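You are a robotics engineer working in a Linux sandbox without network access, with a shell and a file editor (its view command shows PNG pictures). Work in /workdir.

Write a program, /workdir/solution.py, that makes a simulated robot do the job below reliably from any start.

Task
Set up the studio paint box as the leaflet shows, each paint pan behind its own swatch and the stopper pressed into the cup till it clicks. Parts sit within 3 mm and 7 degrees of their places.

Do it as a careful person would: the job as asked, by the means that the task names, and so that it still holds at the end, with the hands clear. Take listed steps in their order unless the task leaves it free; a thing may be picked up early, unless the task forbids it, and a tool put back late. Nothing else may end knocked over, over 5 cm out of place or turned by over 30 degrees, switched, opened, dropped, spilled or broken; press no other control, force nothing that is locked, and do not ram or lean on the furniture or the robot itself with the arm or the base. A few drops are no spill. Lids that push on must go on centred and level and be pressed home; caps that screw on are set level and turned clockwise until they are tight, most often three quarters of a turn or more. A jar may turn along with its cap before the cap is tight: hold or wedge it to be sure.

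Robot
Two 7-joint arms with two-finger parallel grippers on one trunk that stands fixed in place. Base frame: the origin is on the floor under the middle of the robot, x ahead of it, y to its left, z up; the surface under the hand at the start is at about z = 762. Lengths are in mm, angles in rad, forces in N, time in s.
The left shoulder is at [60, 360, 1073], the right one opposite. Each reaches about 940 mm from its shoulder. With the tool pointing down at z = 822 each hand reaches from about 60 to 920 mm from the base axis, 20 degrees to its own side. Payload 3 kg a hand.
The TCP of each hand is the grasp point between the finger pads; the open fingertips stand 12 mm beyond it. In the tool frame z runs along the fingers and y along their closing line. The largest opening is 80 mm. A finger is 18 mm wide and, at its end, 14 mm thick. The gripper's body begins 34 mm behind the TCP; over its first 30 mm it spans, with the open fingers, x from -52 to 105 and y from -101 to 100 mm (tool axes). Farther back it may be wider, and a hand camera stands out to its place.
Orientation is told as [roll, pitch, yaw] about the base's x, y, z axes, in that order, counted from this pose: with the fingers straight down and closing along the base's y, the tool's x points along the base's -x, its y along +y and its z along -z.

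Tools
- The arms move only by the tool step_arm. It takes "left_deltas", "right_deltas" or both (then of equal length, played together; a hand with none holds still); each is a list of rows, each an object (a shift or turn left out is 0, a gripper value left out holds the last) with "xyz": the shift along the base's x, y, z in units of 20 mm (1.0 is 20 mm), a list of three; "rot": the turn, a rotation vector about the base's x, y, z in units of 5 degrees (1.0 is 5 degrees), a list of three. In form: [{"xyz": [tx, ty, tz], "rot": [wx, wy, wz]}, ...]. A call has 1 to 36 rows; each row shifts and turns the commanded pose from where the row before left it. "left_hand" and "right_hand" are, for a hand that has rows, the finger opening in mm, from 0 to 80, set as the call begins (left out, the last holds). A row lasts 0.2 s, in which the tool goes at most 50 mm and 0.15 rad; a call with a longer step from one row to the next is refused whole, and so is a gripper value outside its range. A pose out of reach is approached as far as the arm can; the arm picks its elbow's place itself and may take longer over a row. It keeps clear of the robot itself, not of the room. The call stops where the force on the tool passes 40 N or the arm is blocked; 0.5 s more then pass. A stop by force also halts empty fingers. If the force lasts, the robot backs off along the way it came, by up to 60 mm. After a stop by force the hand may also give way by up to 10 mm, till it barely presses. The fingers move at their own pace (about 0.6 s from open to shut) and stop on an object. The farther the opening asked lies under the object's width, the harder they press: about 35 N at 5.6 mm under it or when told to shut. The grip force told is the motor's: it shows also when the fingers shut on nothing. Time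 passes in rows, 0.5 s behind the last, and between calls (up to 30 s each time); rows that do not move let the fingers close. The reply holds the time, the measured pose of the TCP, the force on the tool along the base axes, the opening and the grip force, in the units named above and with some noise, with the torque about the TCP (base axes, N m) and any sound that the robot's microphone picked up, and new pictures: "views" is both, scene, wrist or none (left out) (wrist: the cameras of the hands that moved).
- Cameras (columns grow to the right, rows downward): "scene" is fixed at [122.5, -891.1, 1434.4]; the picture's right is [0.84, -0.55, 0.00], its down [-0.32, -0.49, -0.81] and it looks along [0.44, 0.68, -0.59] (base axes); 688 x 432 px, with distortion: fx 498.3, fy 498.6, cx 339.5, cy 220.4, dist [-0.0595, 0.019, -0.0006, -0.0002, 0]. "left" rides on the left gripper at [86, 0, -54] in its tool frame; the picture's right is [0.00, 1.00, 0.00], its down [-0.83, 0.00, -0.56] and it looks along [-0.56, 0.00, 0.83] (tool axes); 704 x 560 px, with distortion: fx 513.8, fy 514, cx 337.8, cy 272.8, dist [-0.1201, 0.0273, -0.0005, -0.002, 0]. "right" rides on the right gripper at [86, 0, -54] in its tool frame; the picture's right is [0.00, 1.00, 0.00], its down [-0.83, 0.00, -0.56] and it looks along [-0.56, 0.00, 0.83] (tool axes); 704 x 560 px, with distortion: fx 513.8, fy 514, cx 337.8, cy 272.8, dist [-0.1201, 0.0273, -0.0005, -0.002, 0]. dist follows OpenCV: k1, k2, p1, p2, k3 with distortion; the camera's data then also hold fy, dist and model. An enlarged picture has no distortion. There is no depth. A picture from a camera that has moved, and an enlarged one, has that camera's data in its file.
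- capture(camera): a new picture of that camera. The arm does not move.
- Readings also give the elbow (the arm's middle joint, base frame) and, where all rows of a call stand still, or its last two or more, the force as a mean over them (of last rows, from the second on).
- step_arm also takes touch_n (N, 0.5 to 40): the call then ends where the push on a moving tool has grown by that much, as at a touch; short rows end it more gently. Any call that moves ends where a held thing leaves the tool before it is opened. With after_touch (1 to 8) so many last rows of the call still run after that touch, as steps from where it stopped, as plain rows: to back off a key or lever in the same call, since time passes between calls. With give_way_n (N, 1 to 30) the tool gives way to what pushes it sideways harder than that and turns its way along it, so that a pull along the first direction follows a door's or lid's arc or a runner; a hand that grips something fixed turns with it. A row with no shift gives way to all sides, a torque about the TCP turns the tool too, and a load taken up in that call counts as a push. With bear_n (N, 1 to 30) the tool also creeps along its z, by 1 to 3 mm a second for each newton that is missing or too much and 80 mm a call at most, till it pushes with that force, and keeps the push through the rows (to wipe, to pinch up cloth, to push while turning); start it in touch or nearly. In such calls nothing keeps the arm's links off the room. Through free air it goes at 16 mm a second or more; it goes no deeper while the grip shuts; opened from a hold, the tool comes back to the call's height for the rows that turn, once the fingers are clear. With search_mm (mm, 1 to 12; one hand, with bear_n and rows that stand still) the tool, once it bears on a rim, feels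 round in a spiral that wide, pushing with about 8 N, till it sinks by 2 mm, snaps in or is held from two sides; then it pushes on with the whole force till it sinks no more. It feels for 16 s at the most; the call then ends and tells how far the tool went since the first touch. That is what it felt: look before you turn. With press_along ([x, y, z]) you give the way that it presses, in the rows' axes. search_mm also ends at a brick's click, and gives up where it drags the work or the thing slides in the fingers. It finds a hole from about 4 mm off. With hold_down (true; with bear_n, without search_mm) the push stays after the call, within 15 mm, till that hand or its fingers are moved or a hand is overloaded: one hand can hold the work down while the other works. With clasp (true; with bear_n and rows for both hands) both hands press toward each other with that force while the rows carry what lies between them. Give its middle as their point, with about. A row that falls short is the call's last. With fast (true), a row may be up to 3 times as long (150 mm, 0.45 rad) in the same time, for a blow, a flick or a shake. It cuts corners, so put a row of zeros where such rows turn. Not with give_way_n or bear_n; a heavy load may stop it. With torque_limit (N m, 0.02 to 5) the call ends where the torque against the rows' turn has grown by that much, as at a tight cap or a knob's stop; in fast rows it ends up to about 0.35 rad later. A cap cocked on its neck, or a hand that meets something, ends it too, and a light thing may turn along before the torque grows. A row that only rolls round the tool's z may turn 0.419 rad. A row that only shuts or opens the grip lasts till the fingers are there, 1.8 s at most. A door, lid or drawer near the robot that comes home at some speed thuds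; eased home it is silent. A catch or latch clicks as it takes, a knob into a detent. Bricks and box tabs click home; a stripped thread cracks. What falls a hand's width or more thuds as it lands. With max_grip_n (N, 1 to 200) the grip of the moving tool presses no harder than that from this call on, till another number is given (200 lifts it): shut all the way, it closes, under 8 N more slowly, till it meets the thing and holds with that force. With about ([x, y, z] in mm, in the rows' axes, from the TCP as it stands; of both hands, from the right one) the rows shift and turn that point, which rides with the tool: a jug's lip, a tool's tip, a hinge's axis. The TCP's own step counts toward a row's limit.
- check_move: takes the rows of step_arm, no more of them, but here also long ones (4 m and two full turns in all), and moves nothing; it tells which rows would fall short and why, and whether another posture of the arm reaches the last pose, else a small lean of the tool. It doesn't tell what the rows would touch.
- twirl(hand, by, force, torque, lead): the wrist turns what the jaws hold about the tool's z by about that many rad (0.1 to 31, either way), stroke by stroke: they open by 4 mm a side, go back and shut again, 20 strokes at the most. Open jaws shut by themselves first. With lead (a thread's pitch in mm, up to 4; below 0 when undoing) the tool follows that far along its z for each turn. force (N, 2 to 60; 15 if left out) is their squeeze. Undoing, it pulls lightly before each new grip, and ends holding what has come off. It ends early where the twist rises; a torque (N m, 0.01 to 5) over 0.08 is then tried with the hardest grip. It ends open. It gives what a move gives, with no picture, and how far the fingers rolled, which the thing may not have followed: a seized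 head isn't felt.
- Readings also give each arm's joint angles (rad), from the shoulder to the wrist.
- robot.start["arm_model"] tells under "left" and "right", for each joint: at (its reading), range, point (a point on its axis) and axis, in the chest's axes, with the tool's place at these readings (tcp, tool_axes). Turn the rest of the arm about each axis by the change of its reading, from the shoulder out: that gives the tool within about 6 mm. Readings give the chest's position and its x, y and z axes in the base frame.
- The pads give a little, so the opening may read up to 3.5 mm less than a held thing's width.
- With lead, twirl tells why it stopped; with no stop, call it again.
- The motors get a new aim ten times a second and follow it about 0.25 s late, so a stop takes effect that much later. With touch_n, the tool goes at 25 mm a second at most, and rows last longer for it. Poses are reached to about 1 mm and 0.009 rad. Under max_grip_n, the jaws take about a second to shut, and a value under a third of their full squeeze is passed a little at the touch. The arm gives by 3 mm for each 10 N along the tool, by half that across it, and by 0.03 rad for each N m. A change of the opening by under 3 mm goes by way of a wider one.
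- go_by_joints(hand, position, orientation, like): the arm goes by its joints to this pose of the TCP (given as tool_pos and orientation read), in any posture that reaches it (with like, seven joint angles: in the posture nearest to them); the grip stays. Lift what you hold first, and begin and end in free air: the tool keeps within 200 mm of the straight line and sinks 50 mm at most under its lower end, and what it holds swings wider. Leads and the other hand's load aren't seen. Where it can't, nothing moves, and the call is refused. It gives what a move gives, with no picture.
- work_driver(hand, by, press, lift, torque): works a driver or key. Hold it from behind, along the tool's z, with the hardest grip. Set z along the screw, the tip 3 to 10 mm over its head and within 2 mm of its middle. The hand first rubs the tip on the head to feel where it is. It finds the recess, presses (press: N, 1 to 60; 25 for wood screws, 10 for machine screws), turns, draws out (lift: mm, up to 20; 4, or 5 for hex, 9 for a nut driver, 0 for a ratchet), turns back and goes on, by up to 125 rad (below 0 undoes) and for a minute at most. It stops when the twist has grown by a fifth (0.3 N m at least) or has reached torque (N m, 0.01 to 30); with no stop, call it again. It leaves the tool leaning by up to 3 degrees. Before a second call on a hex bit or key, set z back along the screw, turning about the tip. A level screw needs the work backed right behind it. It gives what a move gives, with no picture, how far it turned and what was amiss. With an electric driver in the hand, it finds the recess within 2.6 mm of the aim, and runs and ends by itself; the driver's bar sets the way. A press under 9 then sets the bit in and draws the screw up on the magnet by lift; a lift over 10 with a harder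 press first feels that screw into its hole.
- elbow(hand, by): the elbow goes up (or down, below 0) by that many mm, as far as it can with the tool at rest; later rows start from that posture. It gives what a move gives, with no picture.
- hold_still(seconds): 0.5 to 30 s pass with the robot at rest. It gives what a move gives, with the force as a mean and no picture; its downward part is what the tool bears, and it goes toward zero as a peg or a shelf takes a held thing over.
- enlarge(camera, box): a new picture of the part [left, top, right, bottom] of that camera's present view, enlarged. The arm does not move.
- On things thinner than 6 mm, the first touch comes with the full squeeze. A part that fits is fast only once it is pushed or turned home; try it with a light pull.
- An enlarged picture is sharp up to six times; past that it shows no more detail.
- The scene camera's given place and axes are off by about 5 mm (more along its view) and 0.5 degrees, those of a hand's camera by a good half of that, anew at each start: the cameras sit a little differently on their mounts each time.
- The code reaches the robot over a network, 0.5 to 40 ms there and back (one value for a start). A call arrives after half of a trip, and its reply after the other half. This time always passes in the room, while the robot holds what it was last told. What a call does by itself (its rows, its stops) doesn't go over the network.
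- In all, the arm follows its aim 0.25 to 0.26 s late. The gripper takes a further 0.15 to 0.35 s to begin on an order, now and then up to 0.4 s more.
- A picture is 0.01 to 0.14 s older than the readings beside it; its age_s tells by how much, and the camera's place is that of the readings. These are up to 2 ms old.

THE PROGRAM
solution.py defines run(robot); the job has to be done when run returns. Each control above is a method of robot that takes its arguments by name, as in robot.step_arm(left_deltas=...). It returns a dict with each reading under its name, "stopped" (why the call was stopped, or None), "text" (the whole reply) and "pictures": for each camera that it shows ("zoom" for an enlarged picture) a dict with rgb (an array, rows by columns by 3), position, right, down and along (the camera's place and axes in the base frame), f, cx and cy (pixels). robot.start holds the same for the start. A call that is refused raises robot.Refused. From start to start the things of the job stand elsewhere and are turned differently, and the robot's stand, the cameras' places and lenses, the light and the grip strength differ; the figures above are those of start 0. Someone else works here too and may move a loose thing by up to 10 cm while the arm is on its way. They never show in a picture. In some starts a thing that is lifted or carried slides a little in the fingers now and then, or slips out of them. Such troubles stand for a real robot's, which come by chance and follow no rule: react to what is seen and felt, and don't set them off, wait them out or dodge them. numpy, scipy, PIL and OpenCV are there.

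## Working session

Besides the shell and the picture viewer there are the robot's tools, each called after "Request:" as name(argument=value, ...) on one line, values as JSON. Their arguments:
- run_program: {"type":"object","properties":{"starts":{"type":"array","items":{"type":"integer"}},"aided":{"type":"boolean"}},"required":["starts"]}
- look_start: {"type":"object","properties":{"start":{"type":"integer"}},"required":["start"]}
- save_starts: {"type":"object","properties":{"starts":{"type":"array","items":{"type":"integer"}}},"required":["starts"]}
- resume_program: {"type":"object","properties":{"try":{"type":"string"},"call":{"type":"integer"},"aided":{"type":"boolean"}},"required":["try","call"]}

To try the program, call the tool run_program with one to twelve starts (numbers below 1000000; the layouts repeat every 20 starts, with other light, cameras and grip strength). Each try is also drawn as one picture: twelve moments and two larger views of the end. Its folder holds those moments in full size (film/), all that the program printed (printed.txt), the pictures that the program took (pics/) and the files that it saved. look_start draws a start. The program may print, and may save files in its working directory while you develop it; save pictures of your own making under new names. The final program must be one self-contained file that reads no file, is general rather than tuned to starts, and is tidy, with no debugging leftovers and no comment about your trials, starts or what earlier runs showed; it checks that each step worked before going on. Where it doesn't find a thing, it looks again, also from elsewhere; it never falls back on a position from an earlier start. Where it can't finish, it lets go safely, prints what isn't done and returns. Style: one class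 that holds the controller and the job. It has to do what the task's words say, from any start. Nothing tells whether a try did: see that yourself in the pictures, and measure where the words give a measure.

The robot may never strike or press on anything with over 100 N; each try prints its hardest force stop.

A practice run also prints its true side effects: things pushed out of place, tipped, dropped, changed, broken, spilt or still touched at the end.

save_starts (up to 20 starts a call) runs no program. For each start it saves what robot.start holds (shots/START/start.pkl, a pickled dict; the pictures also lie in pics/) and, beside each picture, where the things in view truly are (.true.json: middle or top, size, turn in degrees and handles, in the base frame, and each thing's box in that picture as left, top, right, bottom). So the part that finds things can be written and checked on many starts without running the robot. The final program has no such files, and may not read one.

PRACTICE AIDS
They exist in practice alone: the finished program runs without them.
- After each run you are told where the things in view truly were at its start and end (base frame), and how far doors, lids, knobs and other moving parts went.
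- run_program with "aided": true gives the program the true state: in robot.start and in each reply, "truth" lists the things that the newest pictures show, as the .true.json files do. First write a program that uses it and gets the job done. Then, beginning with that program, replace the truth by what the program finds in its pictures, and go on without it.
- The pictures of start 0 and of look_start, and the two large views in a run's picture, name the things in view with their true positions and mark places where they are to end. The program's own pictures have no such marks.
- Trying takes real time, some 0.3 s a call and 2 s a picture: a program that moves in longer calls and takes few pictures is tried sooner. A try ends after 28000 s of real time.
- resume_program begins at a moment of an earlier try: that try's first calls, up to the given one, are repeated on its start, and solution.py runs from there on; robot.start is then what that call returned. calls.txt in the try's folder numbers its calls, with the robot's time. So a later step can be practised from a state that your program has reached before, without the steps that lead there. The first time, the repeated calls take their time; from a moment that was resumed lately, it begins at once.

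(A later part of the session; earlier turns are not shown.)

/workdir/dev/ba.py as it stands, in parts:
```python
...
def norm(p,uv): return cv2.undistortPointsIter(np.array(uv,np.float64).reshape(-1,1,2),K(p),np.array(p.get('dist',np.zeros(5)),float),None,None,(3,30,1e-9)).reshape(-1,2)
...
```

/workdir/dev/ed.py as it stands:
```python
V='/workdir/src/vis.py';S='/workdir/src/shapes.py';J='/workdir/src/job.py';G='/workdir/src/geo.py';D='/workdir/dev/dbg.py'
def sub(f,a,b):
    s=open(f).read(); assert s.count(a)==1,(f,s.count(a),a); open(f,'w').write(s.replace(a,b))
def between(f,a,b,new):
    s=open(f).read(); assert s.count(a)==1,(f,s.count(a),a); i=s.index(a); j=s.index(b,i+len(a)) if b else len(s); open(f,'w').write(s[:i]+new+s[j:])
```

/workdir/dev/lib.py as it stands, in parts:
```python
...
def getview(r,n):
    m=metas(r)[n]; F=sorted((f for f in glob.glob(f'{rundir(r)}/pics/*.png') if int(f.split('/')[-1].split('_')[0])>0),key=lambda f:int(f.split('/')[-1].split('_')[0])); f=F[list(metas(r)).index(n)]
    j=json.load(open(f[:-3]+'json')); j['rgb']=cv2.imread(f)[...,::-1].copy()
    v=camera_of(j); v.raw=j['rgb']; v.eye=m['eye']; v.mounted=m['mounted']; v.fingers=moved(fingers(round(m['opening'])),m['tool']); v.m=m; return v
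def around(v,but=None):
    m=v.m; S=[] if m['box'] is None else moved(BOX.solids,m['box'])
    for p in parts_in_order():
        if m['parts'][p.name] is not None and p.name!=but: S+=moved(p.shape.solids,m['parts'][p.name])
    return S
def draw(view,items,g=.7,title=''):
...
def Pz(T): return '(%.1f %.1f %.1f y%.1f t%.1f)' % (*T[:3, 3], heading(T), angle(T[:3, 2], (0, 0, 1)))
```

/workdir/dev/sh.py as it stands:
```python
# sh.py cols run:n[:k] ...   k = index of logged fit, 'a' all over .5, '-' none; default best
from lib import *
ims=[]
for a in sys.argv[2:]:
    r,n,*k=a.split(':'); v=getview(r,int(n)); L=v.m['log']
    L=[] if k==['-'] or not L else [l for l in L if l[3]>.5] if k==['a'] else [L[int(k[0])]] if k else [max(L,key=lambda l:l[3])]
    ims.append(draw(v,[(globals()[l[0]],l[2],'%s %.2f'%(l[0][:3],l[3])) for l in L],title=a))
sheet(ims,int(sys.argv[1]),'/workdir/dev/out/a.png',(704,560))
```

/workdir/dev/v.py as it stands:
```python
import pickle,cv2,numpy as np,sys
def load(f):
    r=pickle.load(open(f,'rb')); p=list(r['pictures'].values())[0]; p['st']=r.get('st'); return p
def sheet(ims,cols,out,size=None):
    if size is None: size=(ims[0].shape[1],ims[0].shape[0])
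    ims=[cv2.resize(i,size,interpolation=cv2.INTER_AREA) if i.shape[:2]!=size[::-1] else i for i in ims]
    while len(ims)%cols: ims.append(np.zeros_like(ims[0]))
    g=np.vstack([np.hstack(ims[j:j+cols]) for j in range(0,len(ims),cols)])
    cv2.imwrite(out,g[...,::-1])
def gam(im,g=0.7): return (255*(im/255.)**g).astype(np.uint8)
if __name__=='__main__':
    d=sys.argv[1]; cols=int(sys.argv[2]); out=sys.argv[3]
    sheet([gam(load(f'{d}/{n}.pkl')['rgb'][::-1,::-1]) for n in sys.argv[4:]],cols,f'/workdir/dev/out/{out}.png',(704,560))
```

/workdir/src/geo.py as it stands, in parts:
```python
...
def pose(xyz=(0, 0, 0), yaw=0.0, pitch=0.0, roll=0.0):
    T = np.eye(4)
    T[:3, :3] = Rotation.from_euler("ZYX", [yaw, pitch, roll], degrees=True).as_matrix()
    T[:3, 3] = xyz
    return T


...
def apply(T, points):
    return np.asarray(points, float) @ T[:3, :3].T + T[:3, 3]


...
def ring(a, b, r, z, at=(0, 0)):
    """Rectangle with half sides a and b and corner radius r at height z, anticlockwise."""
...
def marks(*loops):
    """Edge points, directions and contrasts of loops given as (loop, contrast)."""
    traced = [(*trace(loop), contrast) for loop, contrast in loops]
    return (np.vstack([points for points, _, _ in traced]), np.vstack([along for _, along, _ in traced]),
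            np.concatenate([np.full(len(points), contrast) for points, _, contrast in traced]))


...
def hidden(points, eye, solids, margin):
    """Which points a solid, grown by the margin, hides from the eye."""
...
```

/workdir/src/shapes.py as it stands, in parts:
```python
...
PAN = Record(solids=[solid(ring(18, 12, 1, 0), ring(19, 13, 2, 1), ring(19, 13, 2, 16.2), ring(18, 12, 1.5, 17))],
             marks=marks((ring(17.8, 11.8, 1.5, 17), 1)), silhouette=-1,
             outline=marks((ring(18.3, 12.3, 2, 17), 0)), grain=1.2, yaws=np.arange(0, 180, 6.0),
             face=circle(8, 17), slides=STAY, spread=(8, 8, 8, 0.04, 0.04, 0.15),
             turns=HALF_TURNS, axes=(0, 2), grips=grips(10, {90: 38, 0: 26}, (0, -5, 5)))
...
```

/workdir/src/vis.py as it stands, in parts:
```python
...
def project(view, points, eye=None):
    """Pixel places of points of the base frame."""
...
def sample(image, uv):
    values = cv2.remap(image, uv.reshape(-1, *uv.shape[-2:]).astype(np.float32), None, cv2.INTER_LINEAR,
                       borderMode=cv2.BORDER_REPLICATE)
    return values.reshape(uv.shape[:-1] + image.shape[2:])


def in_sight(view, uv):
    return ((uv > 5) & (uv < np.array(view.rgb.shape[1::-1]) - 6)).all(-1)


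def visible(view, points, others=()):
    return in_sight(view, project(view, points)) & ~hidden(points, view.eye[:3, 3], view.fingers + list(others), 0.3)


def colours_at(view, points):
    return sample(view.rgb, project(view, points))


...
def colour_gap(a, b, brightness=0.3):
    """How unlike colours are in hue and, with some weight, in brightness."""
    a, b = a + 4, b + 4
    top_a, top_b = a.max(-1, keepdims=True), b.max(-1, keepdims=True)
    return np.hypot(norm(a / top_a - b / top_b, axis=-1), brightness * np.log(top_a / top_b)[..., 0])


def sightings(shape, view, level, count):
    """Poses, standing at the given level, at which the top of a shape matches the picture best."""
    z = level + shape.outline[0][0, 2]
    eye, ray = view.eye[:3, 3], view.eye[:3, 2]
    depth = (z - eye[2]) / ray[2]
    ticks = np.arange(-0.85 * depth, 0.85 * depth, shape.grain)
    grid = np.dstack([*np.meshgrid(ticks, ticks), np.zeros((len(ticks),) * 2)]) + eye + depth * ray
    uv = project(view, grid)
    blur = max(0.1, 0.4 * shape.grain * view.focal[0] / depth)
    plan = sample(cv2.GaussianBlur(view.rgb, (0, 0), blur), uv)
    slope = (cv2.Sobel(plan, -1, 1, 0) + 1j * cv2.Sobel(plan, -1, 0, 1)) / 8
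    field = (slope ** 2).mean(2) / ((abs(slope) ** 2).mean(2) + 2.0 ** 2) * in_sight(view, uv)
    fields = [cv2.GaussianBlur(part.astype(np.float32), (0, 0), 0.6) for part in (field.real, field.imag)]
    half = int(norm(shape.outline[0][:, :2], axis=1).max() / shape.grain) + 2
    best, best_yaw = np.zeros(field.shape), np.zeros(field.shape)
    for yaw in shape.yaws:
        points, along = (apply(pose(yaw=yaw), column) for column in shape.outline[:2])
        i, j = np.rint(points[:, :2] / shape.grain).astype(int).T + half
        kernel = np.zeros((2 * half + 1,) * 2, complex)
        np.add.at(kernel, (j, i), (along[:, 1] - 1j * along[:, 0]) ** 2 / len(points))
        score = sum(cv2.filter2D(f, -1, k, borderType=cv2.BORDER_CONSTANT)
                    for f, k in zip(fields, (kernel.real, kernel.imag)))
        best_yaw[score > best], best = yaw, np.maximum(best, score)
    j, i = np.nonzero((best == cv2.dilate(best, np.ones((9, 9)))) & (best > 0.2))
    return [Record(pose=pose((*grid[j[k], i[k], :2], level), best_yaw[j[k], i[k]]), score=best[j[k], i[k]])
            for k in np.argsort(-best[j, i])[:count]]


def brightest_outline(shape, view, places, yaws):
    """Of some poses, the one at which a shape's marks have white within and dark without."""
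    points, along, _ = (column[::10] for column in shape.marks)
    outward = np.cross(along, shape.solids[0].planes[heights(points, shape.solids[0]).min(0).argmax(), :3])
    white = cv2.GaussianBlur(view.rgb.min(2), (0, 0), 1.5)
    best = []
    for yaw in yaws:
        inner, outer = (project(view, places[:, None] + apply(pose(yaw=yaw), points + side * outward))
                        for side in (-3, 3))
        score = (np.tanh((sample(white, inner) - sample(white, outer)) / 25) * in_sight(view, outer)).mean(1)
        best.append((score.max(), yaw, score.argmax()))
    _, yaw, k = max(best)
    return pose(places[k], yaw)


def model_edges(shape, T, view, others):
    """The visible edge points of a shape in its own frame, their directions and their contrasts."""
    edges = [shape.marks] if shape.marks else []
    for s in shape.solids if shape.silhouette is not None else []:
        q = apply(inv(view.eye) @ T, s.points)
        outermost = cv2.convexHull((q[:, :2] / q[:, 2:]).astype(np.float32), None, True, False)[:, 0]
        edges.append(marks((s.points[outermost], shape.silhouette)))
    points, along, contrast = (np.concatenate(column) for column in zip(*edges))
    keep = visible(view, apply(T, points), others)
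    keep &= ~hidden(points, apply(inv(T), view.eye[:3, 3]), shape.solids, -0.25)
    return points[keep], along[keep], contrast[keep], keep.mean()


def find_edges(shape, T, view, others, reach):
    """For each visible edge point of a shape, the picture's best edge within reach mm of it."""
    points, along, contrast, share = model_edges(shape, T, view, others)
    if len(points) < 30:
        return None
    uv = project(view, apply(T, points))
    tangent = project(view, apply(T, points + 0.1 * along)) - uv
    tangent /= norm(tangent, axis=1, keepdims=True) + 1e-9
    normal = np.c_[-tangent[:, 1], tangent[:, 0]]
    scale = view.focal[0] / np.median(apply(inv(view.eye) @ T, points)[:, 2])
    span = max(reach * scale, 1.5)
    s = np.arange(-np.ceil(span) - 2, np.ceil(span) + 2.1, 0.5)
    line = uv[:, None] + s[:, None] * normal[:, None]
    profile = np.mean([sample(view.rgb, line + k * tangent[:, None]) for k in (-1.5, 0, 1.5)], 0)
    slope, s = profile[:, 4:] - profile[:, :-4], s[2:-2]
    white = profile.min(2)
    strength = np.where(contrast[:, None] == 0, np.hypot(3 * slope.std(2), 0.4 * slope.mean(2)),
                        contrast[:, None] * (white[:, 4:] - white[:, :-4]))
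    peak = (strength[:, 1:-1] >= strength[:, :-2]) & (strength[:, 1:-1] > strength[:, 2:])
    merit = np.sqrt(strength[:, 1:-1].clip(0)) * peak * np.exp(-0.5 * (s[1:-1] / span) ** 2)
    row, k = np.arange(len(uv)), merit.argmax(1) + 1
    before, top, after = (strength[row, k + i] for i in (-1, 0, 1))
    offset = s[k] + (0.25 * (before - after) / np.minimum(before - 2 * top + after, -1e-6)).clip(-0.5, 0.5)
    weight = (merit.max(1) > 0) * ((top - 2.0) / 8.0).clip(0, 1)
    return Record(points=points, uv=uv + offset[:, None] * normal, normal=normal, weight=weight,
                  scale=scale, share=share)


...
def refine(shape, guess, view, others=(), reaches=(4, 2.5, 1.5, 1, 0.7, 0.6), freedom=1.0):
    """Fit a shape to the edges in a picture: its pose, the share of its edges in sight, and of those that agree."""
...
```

View /workdir/dev/out/a.png

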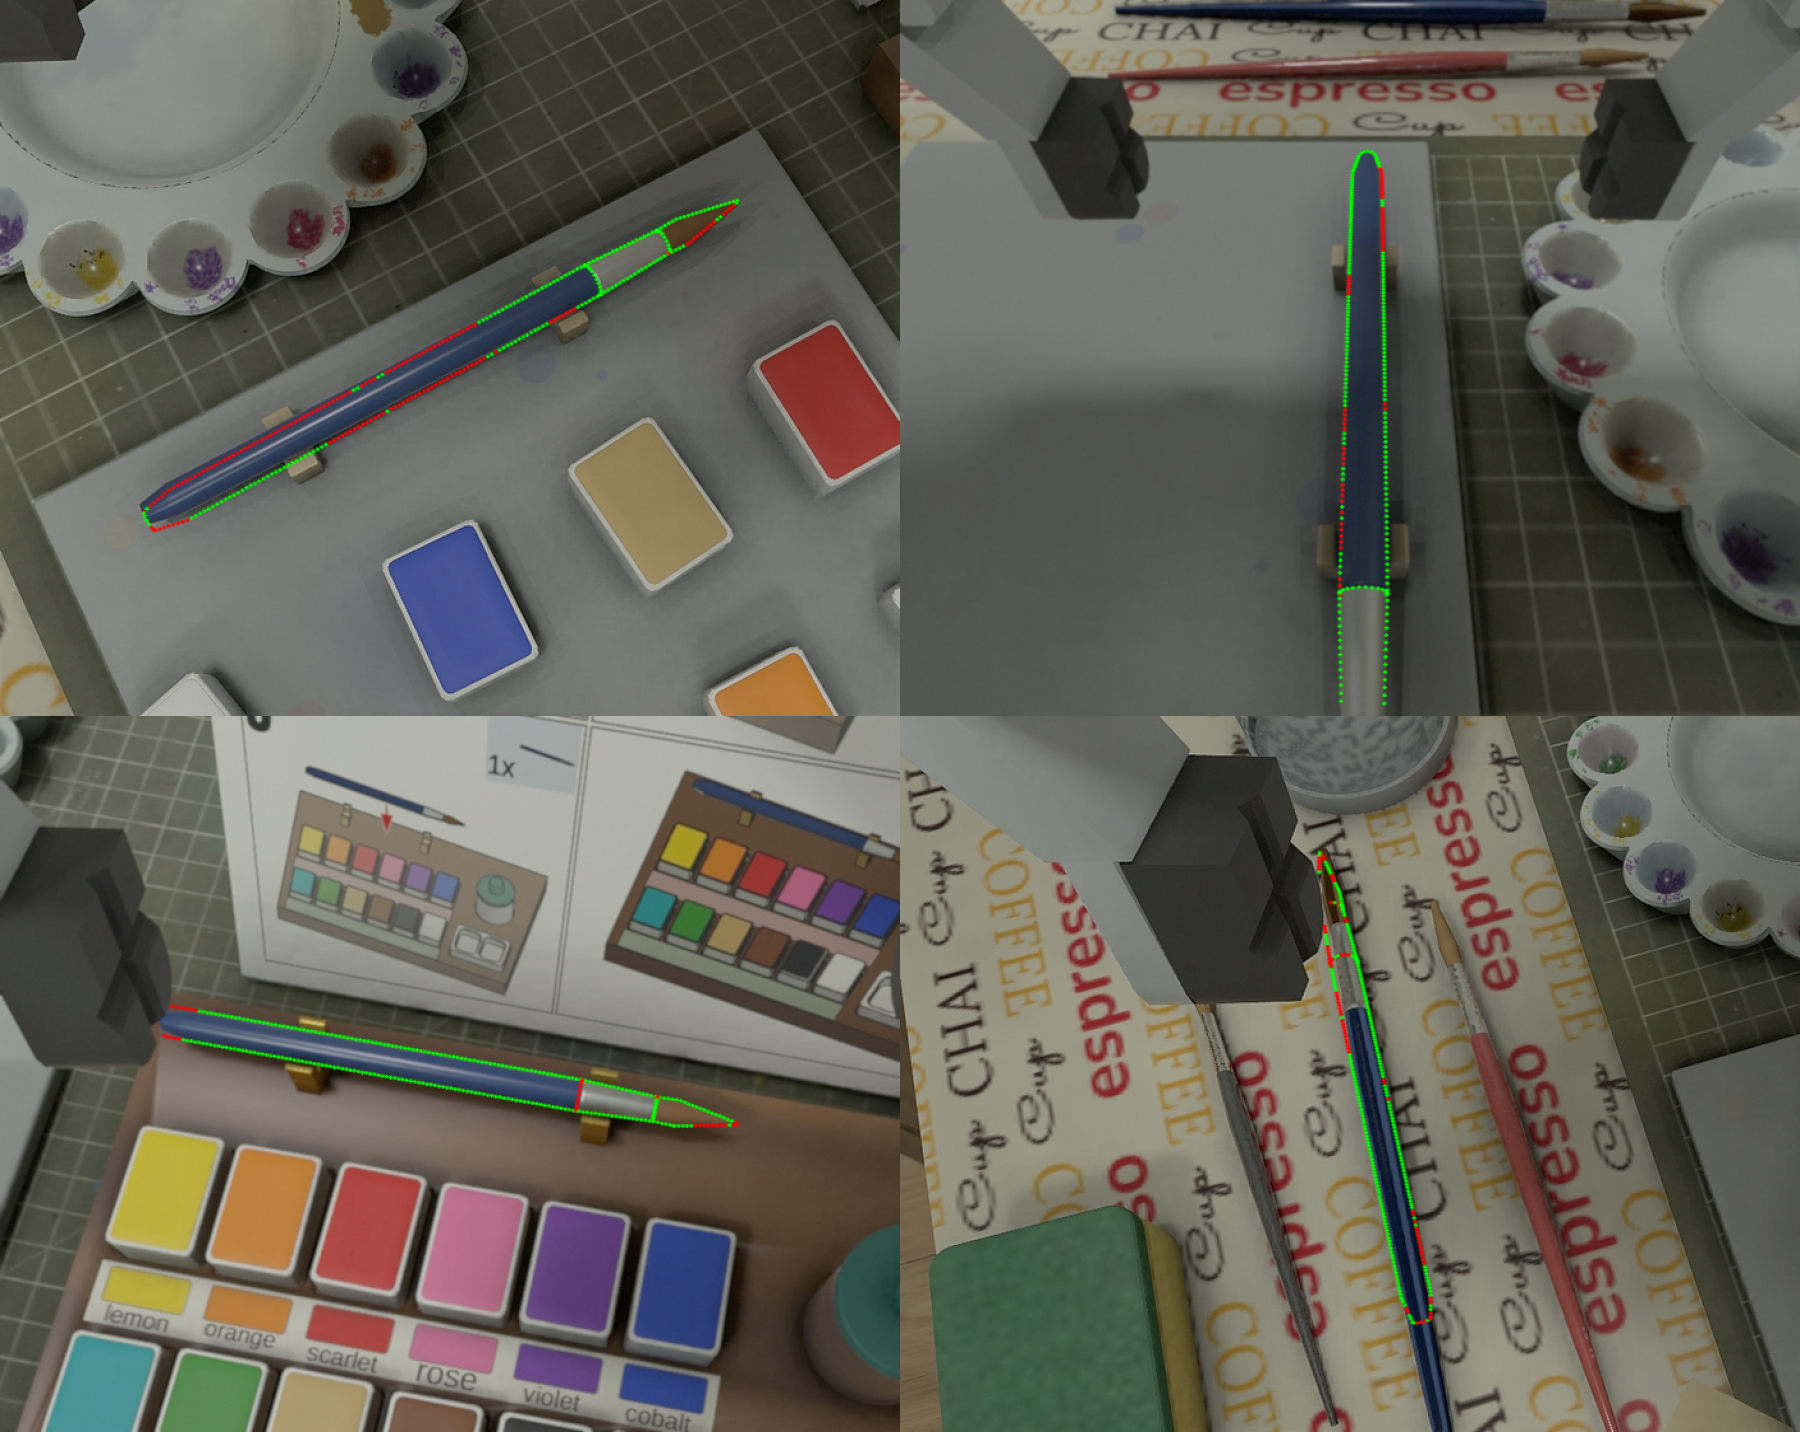

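```bash
cd /workdir/dev; python3 sh.py 2 8.16:234:- 8.16:235 8.16:240:- 8.16:245:- && echo ok
```

```text
ok
```

View /workdir/dev/out/a.png

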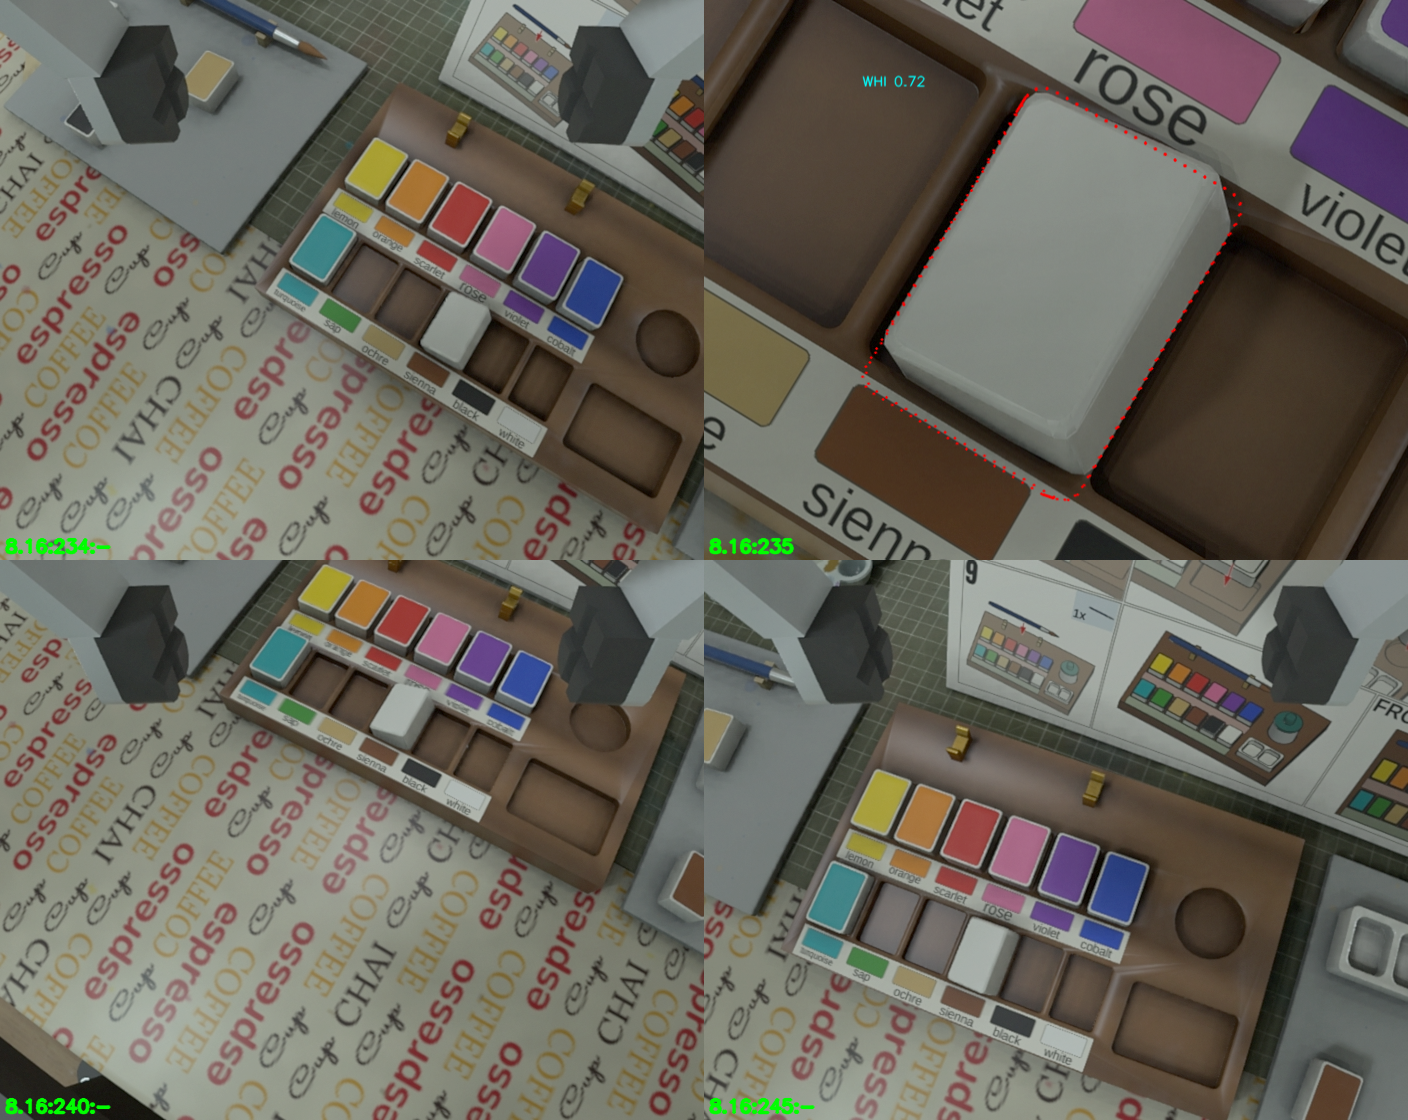

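```bash
cd /workdir/dev; grep -h "see WHITE_PAN white" ../runs/008_start{2,5,13}/printed.txt | cut -c1-110; for s in 2 5; do grep "see BRUSH" ../runs/008_start$s/printed.txt | tail -1 | cut -c1-110; done; grep -A7 "slipped" ../runs/008_start{5,13}/printed.txt | grep -E "see |step" | cut -c1-170
```

```text
[39 t68 r153]   see WHITE_PAN white pan (625.7 224.5 769.8 y1.2 t0.0) s0.99/0.87 v1.00 [ 1.6  1.  -2.5] [(0.05
[285 t432 r763]   see WHITE_PAN white pan (625.8 224.3 770.2 y1.1 t0.0) s0.93/0.93 v1.00 [ 0.1 -0.2  0.4] [(0.
[302 t456 r794]   see WHITE_PAN white pan (563.6 -170.0 778.5 y-179.4 t0.1) s1.00/0.98 v0.81 [-0.4  0.7  0.1] 
[389 t591 r1005]   see WHITE_PAN white pan (563.3 -170.7 779.4 y0.6 t0.1) s1.00/1.00 v1.00 [-0.4  0.2  1.5] [(
[37 t65 r150]   see WHITE_PAN white pan (775.3 174.3 770.3 y1.0 t0.0) s1.00/0.92 v1.00 [ 1.2 -0.2 -1.7] [(0.05
[349 t568 r937]   see WHITE_PAN white pan (775.4 174.2 770.4 y0.9 t0.0) s0.99/1.00 v1.00 [ 0.  -0.1  0.1] [(0.
[366 t595 r967]   see WHITE_PAN white pan (565.1 -32.8 760.4 y179.0 t0.2) s0.98/0.99 v1.00 [ 0.2 -0.9 -0.5] [(
[370 t604 r974]   see WHITE_PAN white pan (564.9 -32.4 760.0 y179.5 t0.2) s1.00/1.00 v1.00 [-0.2  0.4 -0.4] [(
[386 t625 r1003]   see WHITE_PAN white pan (704.7 -223.6 778.5 y-1.2 t0.2) s0.97/0.99 v0.81 [-0.   0.5  0.1] [
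[501 t812 r1327]   see WHITE_PAN white pan (704.9 -223.0 778.9 y-1.3 t0.2) s0.99/0.89 v0.86 [0.4 0.5 1.1] [(0.
[37 t68 r146]   see WHITE_PAN white pan (675.3 73.4 770.4 y1.1 t0.0) s0.98/0.98 v1.00 [ 1.4  0.5 -2. ] [(0.05,
[264 t391 r727]   see WHITE_PAN white pan (675.6 73.8 770.1 y0.8 t0.1) s0.99/0.99 v1.00 [ 0.2  0.4 -0.3] [(0.0
[279 t412 r755]   see WHITE_PAN white pan (621.7 -329.2 778.2 y-0.9 t0.2) s0.97/0.99 v0.81 [-0.1  0.3 -0.5] [(
[355 t530 r938]   see WHITE_PAN white pan (621.7 -329.3 779.2 y-1.1 t0.1) s1.00/1.00 v0.82 [0.3 0.4 1.3] [(0.0
[386 t591 r999]   see BRUSH brush (678.0 -87.8 797.9 y-88.4 t0.1) s1.00/1.00 v0.85 [-0.1  1.7 -0.4] [(0.13, 'b
[498 t812 r1320]   see BRUSH brush (822.9 -146.1 797.2 y-91.4 t0.1) s1.00/0.99 v0.83 [ 1.   0.4 -1.3] [(0.15, 
../runs/008_start5/printed.txt-[138 t211 r445]   see PAN pink pan (565.4 18.1 760.0 y-1.7 t0.0) s0.99/0.94 v1.00 [  4.   -1.8 -12. ] [(0.05, 'pink'), (0.43, 'beige')]
../runs/008_start5/printed.txt-[141 t224 r456]   see PAN pink pan (565.1 17.9 759.8 y-1.4 t0.0) s1.00/1.00 v1.00 [-0.3 -0.2 -0.2] [(0.04, 'pink'), (0.42, 'beige')]
../runs/008_start5/printed.txt-[188 t298 r588]    step: stopped in row 2 (left hand): the held thing left the tool; the comman {} (775.7 119.8 847.8 y-93.3 t0.2) [-0.3, -
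../runs/008_start5/printed.txt-[191 t301 r605]   see PAN blue pan (773.9 121.0 769.9 y176.5 t0.0) s1.00/1.00 v1.00 [ 2.5 -0.6 -2.2] [(0.01, 'blue'), (0.42, 'purple')]
../runs/008_start5/printed.txt-[193 t313 r618]   see PAN blue pan (773.8 120.8 770.0 y176.6 t0.0) s1.00/1.00 v1.00 [-0.1 -0.2  0.2] [(0.01, 'blue'), (0.42, 'purple')]
../runs/008_start13/printed.txt-[247 t360 r695]   see PAN black pan (612.9 -27.8 769.9 y1.5 t0.0) s1.00/1.00 v1.00 [ 1.4  3.2 -2.6] [(0.16, 'black'), (0.78, 'brown')]
../runs/008_start13/printed.txt-[249 t368 r699]   see PAN black pan (612.3 -27.9 770.0 y1.5 t0.1) s1.00/1.00 v1.00 [-0.7 -0.   0.1] [(0.11, 'black'), (0.81, 'brown')]
```

```bash
cd /workdir/dev; python3 sh.py 3 8.2:39:- 8.2:285:- 8.5:366:- 8.16:235:- 8.2:386:- 8.5:498:- && echo ok
```

```text
ok
```

View /workdir/dev/out/a.png

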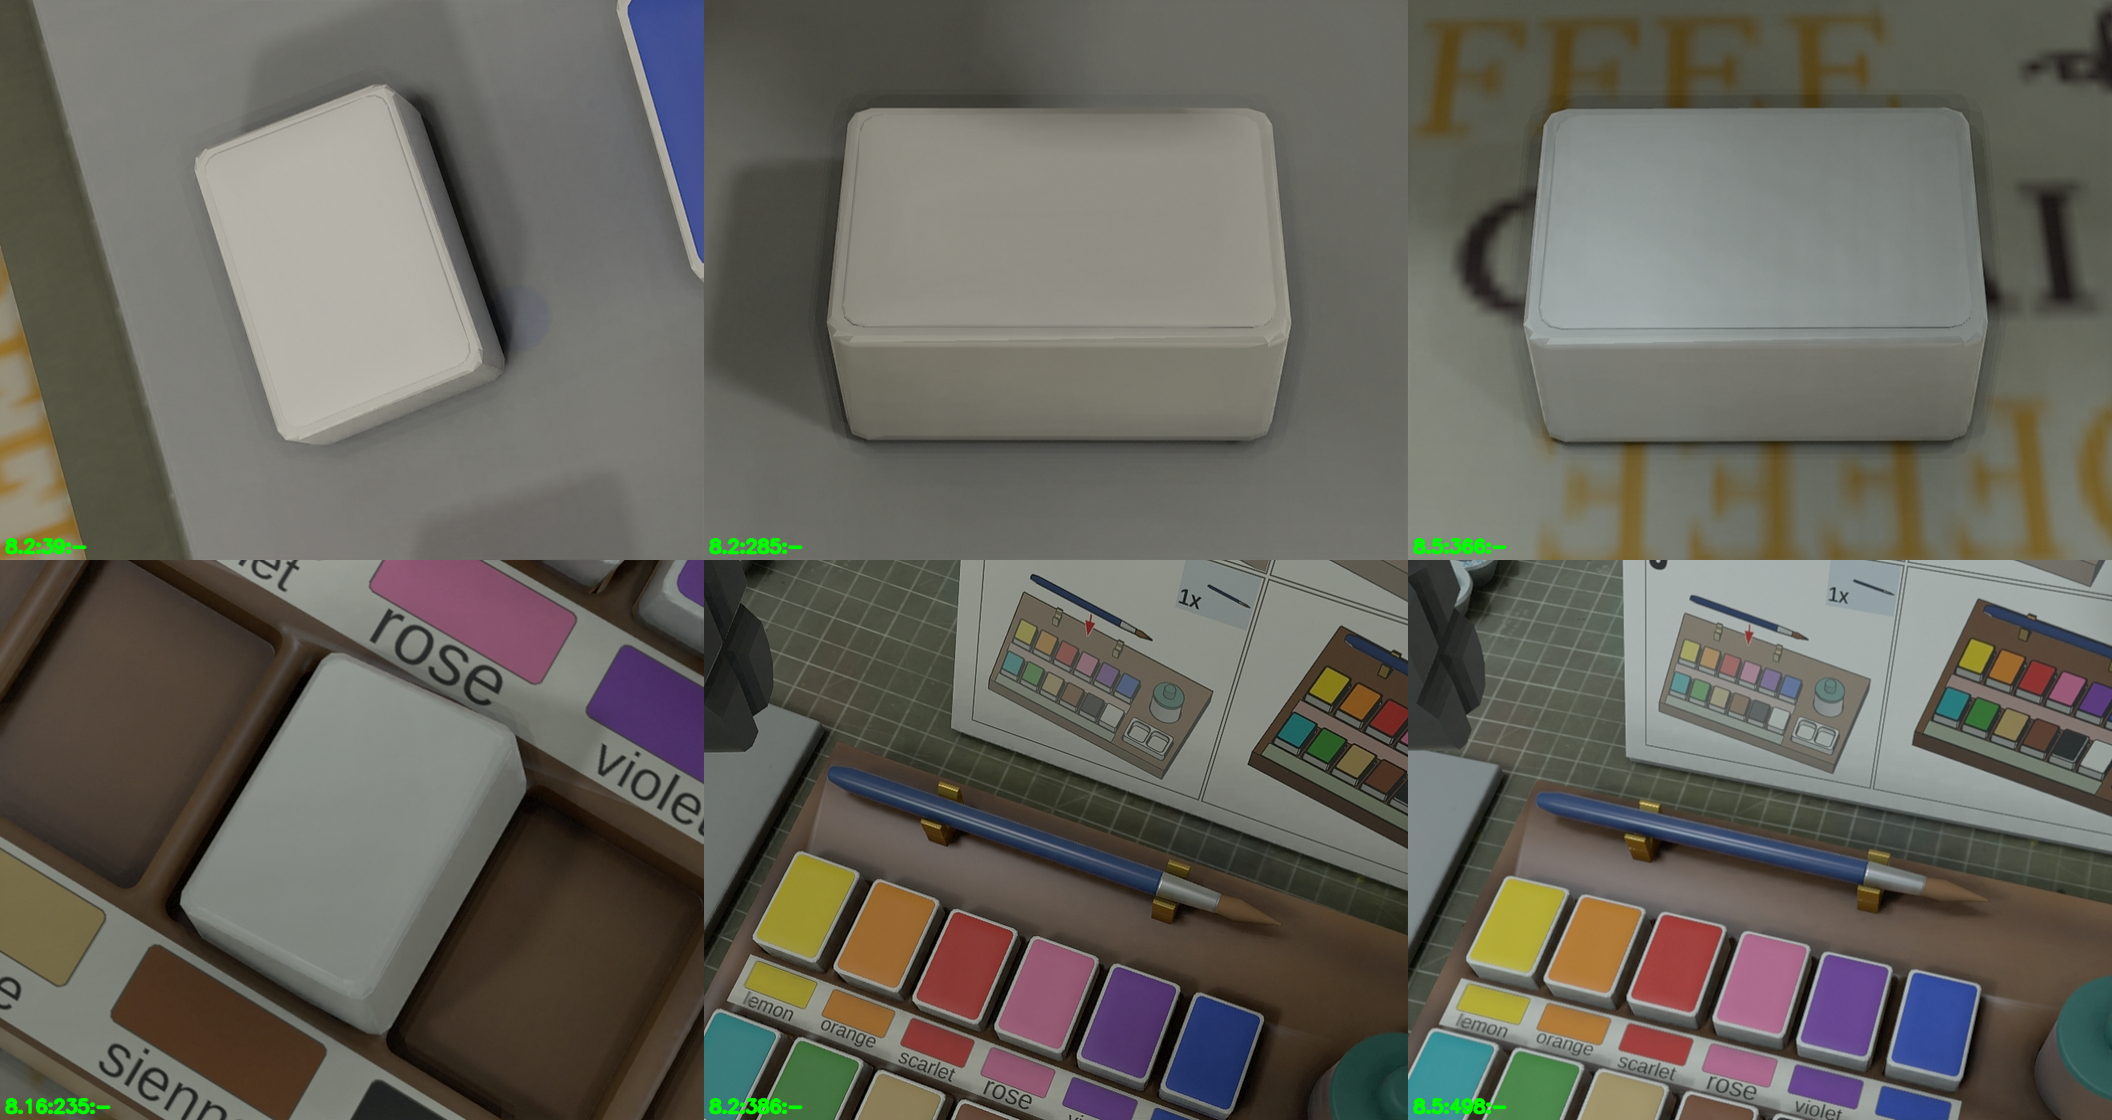

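```bash
cd /workdir; cp -r src dev/src_run008; cat > dev/e1.py <<'EOF'
exec(open('/workdir/dev/ed.py').read())
between(V,'def sightings(','def brightest_outline(','''def level_grid(centre, span, grain):
    ticks = np.arange(-span, span, grain)
    return np.dstack([*np.meshgrid(ticks, ticks), np.zeros((len(ticks),) * 2)]) + centre


def responses(view, grid, outlines, usable=1.0):
    """For each flat outline, how well the picture's edges run along it round each point of a level grid."""
    uv, grain = project(view, grid), grid[0, 1, 0] - grid[0, 0, 0]
    blur = 0.4 * grain * view.focal[0] / norm(grid.mean((0, 1)) - view.eye[:3, 3])
    plan = sample(cv2.GaussianBlur(view.rgb, (0, 0), blur), uv)
    slope = (cv2.Sobel(plan, -1, 1, 0) + 1j * cv2.Sobel(plan, -1, 0, 1)) / 8
    field = (slope ** 2).mean(2) / ((abs(slope) ** 2).mean(2) + 2.0 ** 2) * in_sight(view, uv) * usable
    fields = [cv2.GaussianBlur(part.astype(np.float32), (0, 0), 0.6) for part in (field.real, field.imag)]
    for points, along in outlines:
        cells = np.rint(points[:, :2] / grain).astype(int)
        half = abs(cells).max()
        kernel = np.zeros((2 * half + 1,) * 2, complex)
        np.add.at(kernel, tuple(cells.T[::-1] + half), np.exp(2j * np.arctan2(-along[:, 0], along[:, 1])) / len(cells))
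        yield sum(cv2.filter2D(f, -1, k, borderType=cv2.BORDER_CONSTANT)
                  for f, k in zip(fields, (kernel.real, kernel.imag)))


def on_level(points, eye, z):
    """Where the lines of sight through some points meet a level."""
    return eye + (points - eye) * (z - eye[2]) / (points - eye)[..., 2:]


def sightings(shape, view, level, count):
    """Upright poses, standing at the given level, at which the top of a shape matches the picture best."""
    eye, ray = view.eye[:3, 3], view.eye[:3, 2]
    centre = on_level(eye + ray, eye, level + shape.outline[0][0, 2])
    grid = level_grid(centre, 0.85 * norm(centre - eye), shape.grain)
    outlines = [[apply(pose(yaw=yaw), column) for column in shape.outline[:2]] for yaw in shape.yaws]
    best, best_yaw = np.zeros((2, *grid.shape[:2]))
    for yaw, score in zip(shape.yaws, responses(view, grid, outlines)):
        best_yaw[score > best], best = yaw, np.maximum(best, score)
    j, i = np.nonzero((best == cv2.dilate(best, np.ones((9, 9)))) & (best > 0.2))
    return [Record(pose=pose((*grid[j[k], i[k], :2], level), best_yaw[j[k], i[k]]), score=best[j[k], i[k]])
            for k in np.argsort(-best[j, i])[:count]]


def tumbled_sightings(shape, view, grid, usable, bonus, count):
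    """Poses, any way up and with their middle on a level grid, at which a shape matches the picture best."""
    eye, centre = view.eye[:3, 3], grid.mean((0, 1))
    poses = [pose(centre, yaw) @ attitude @ pose((0, 0, -shape.middle))
             for attitude, yaw in product(shape.attitudes, range(0, 360, 15))]
    outlines = []
    for T in poses:
        points, along, _, _ = own_edges(shape, T, pose(eye) @ view.eye @ pose(-view.eye[:3, :3].T @ eye * 1), True)
        here, ahead = (on_level(apply(T, points + by * along), eye, centre[2]) for by in (0, 0.1))
        outlines.append((here - centre, ahead - here))
    found = []
    for T, score in zip(poses, responses(view, grid, outlines, usable)):
        merit = score + bonus
        found.append((merit.max(), pose(grid.reshape(-1, 3)[merit.argmax()] - centre) @ T))
    return [T for _, T in sorted(found, key=lambda pair: -pair[0])[:count]]


''')
sub(V,'''points, along, _, _ = own_edges(shape, T, pose(eye) @ view.eye @ pose(-view.eye[:3, :3].T @ eye * 1), True)''','''points, along, _, _ = own_edges(shape, T, view)''')
between(V,'def model_edges(','def find_edges(','''def own_edges(shape, T, view):
    """The edge points that a shape turns to the eye, in its own frame, their directions, contrasts and share."""
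    edges = [shape.marks] if shape.marks else []
    for s in shape.solids if shape.silhouette is not None else []:
        q = apply(inv(view.eye) @ T, s.points)
        outermost = cv2.convexHull((q[:, :2] / q[:, 2:]).astype(np.float32), None, True, False)[:, 0]
        edges.append(marks((s.points[outermost], shape.silhouette)))
    points, along, contrast = (np.concatenate(column) for column in zip(*edges))
    keep = ~hidden(points, apply(inv(T), view.eye[:3, 3]), shape.solids, -0.25)
    return points[keep], along[keep], contrast[keep], keep.mean()


def model_edges(shape, T, view, others):
    """Those of a shape's own edges that nothing else hides."""
    points, along, contrast, share = own_edges(shape, T, view)
    keep = visible(view, apply(T, points), others)
    return points[keep], along[keep], contrast[keep], share * keep.mean()


''')
EOF
python3 dev/e1.py; cat > dev/t21.py <<'EOF'
from lib import *
def tumbled(shape, extra, middle, attitudes, sil):
    return Record(**{**vars(shape), 'marks': tuple(np.concatenate(c) for c in zip(*[m for m in (shape.marks, extra) if m])), 'middle': middle, 'attitudes': attitudes, 'silhouette': sil, 'spread': (8,8,8,.2,.2,.2)})
ATT=[pose(roll=t) for t in range(0,181,15)]+[pose(pitch=t) for t in range(15,180,15)]+[pose(pitch=t,roll=90) for t in range(-75,76,15) if t]
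cre=marks((ring(18.4,12.4,2,0.6),0), *[(np.array([(18.4*a,12.4*b,2),(18.4*a,12.4*b,15.)]),0) for a in (-1,1) for b in (-1,1)])
F=tumbled(PAN,cre,8.5,ATT,-1)
v=getview('8.16',234); box=v.m['box']; print(Pz(box))
others=around(v); 
white=v.m['white']
t=time.time()
c=np.array([512.,-90,box[2,3]+4])
grid=level_grid(c,90,1.5)
usable=visible(v,grid.reshape(-1,3),others[3:]).reshape(grid.shape[:2])
un=colour_gap(colours_at(v,grid),white)
bonus=-cv2.blur(np.where(usable,un,1).astype(np.float32),(9,9))
G=tumbled_sightings(F,v,grid,usable,bonus,16); print(time.time()-t)
fits=[refine(F,g,v,others) for g in G]; print(time.time()-t)
for g,f in zip(G,fits): print(Pz(g),Pz(f.pose),'%.2f %.2f'%(f.score,f.share))
b=max(fits,key=lambda f:f.score)
z=getview('8.16',235); fz=refine(F,b.pose,z,others); print(Pz(fz.pose),fz.score,fz.share)
sheet([draw(v,[(F,b.pose)]),draw(z,[(F,fz.pose)])],2,'out/a.png',(880,700))
EOF
cd dev; python3 t21.py
```

```text
(560.6 -146.2 785.2 y-88.7 t0.2)
3.259882926940918
4.277033567428589
(506.1 -124.5 793.4 y180.0 t120.0) (497.4 -124.4 824.1 y-172.5 t121.4) 0.65 0.64
(522.4 -124.5 784.9 y180.0 t60.0) (512.5 -125.2 806.9 y-172.6 t47.7) 0.50 0.65
(519.2 -124.5 796.6 y-0.0 t150.0) (513.9 -123.6 826.4 y-1.6 t135.9) 0.77 0.65
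(510.8 -124.5 781.8 y0.0 t30.0) (503.0 -125.7 811.1 y-1.7 t42.8) 0.58 0.70
(521.0 -124.5 795.2 y-0.0 t135.0) (513.2 -123.6 832.6 y-0.4 t159.5) 0.76 0.64
(507.5 -124.5 795.2 y180.0 t135.0) (497.3 -124.4 825.0 y-173.7 t127.7) 0.74 0.64
(512.8 -124.5 797.4 y180.0 t165.0) (504.8 -124.1 827.8 y-175.6 t138.9) 0.60 0.64
(517.2 -124.5 781.0 y180.0 t15.0) (515.9 -124.0 781.9 y-177.5 t19.2) 0.55 0.60
(513.5 -123.8 797.4 y0.0 t165.0) (512.7 -123.3 799.3 y1.6 t160.6) 0.94 0.62
(519.5 -124.5 783.2 y180.0 t45.0) (510.4 -124.3 796.8 y170.4 t21.1) 0.41 0.66
(513.5 -128.2 781.0 y180.0 t15.0) (513.9 -129.5 780.7 y-178.9 t22.3) 0.58 0.61
(508.3 -124.5 791.4 y180.0 t105.0) (499.4 -124.2 819.9 y-175.4 t109.4) 0.69 0.65
(509.0 -124.5 783.2 y0.0 t45.0) (514.1 -121.4 823.0 y8.9 t23.3) 0.37 0.69
(518.7 -124.5 797.4 y-0.0 t165.0) (515.5 -123.0 814.3 y-176.2 t70.4) 0.52 0.70
(510.8 -124.5 796.6 y180.0 t150.0) (512.7 -123.3 799.1 y-178.4 t160.6) 0.94 0.62
(514.3 -124.5 781.0 y0.0 t15.0) (503.3 -125.6 810.0 y-1.2 t42.4) 0.56 0.70
(513.4 -122.8 798.3 y1.3 t159.3) 0.5764705882352941 0.6174334140435835
```

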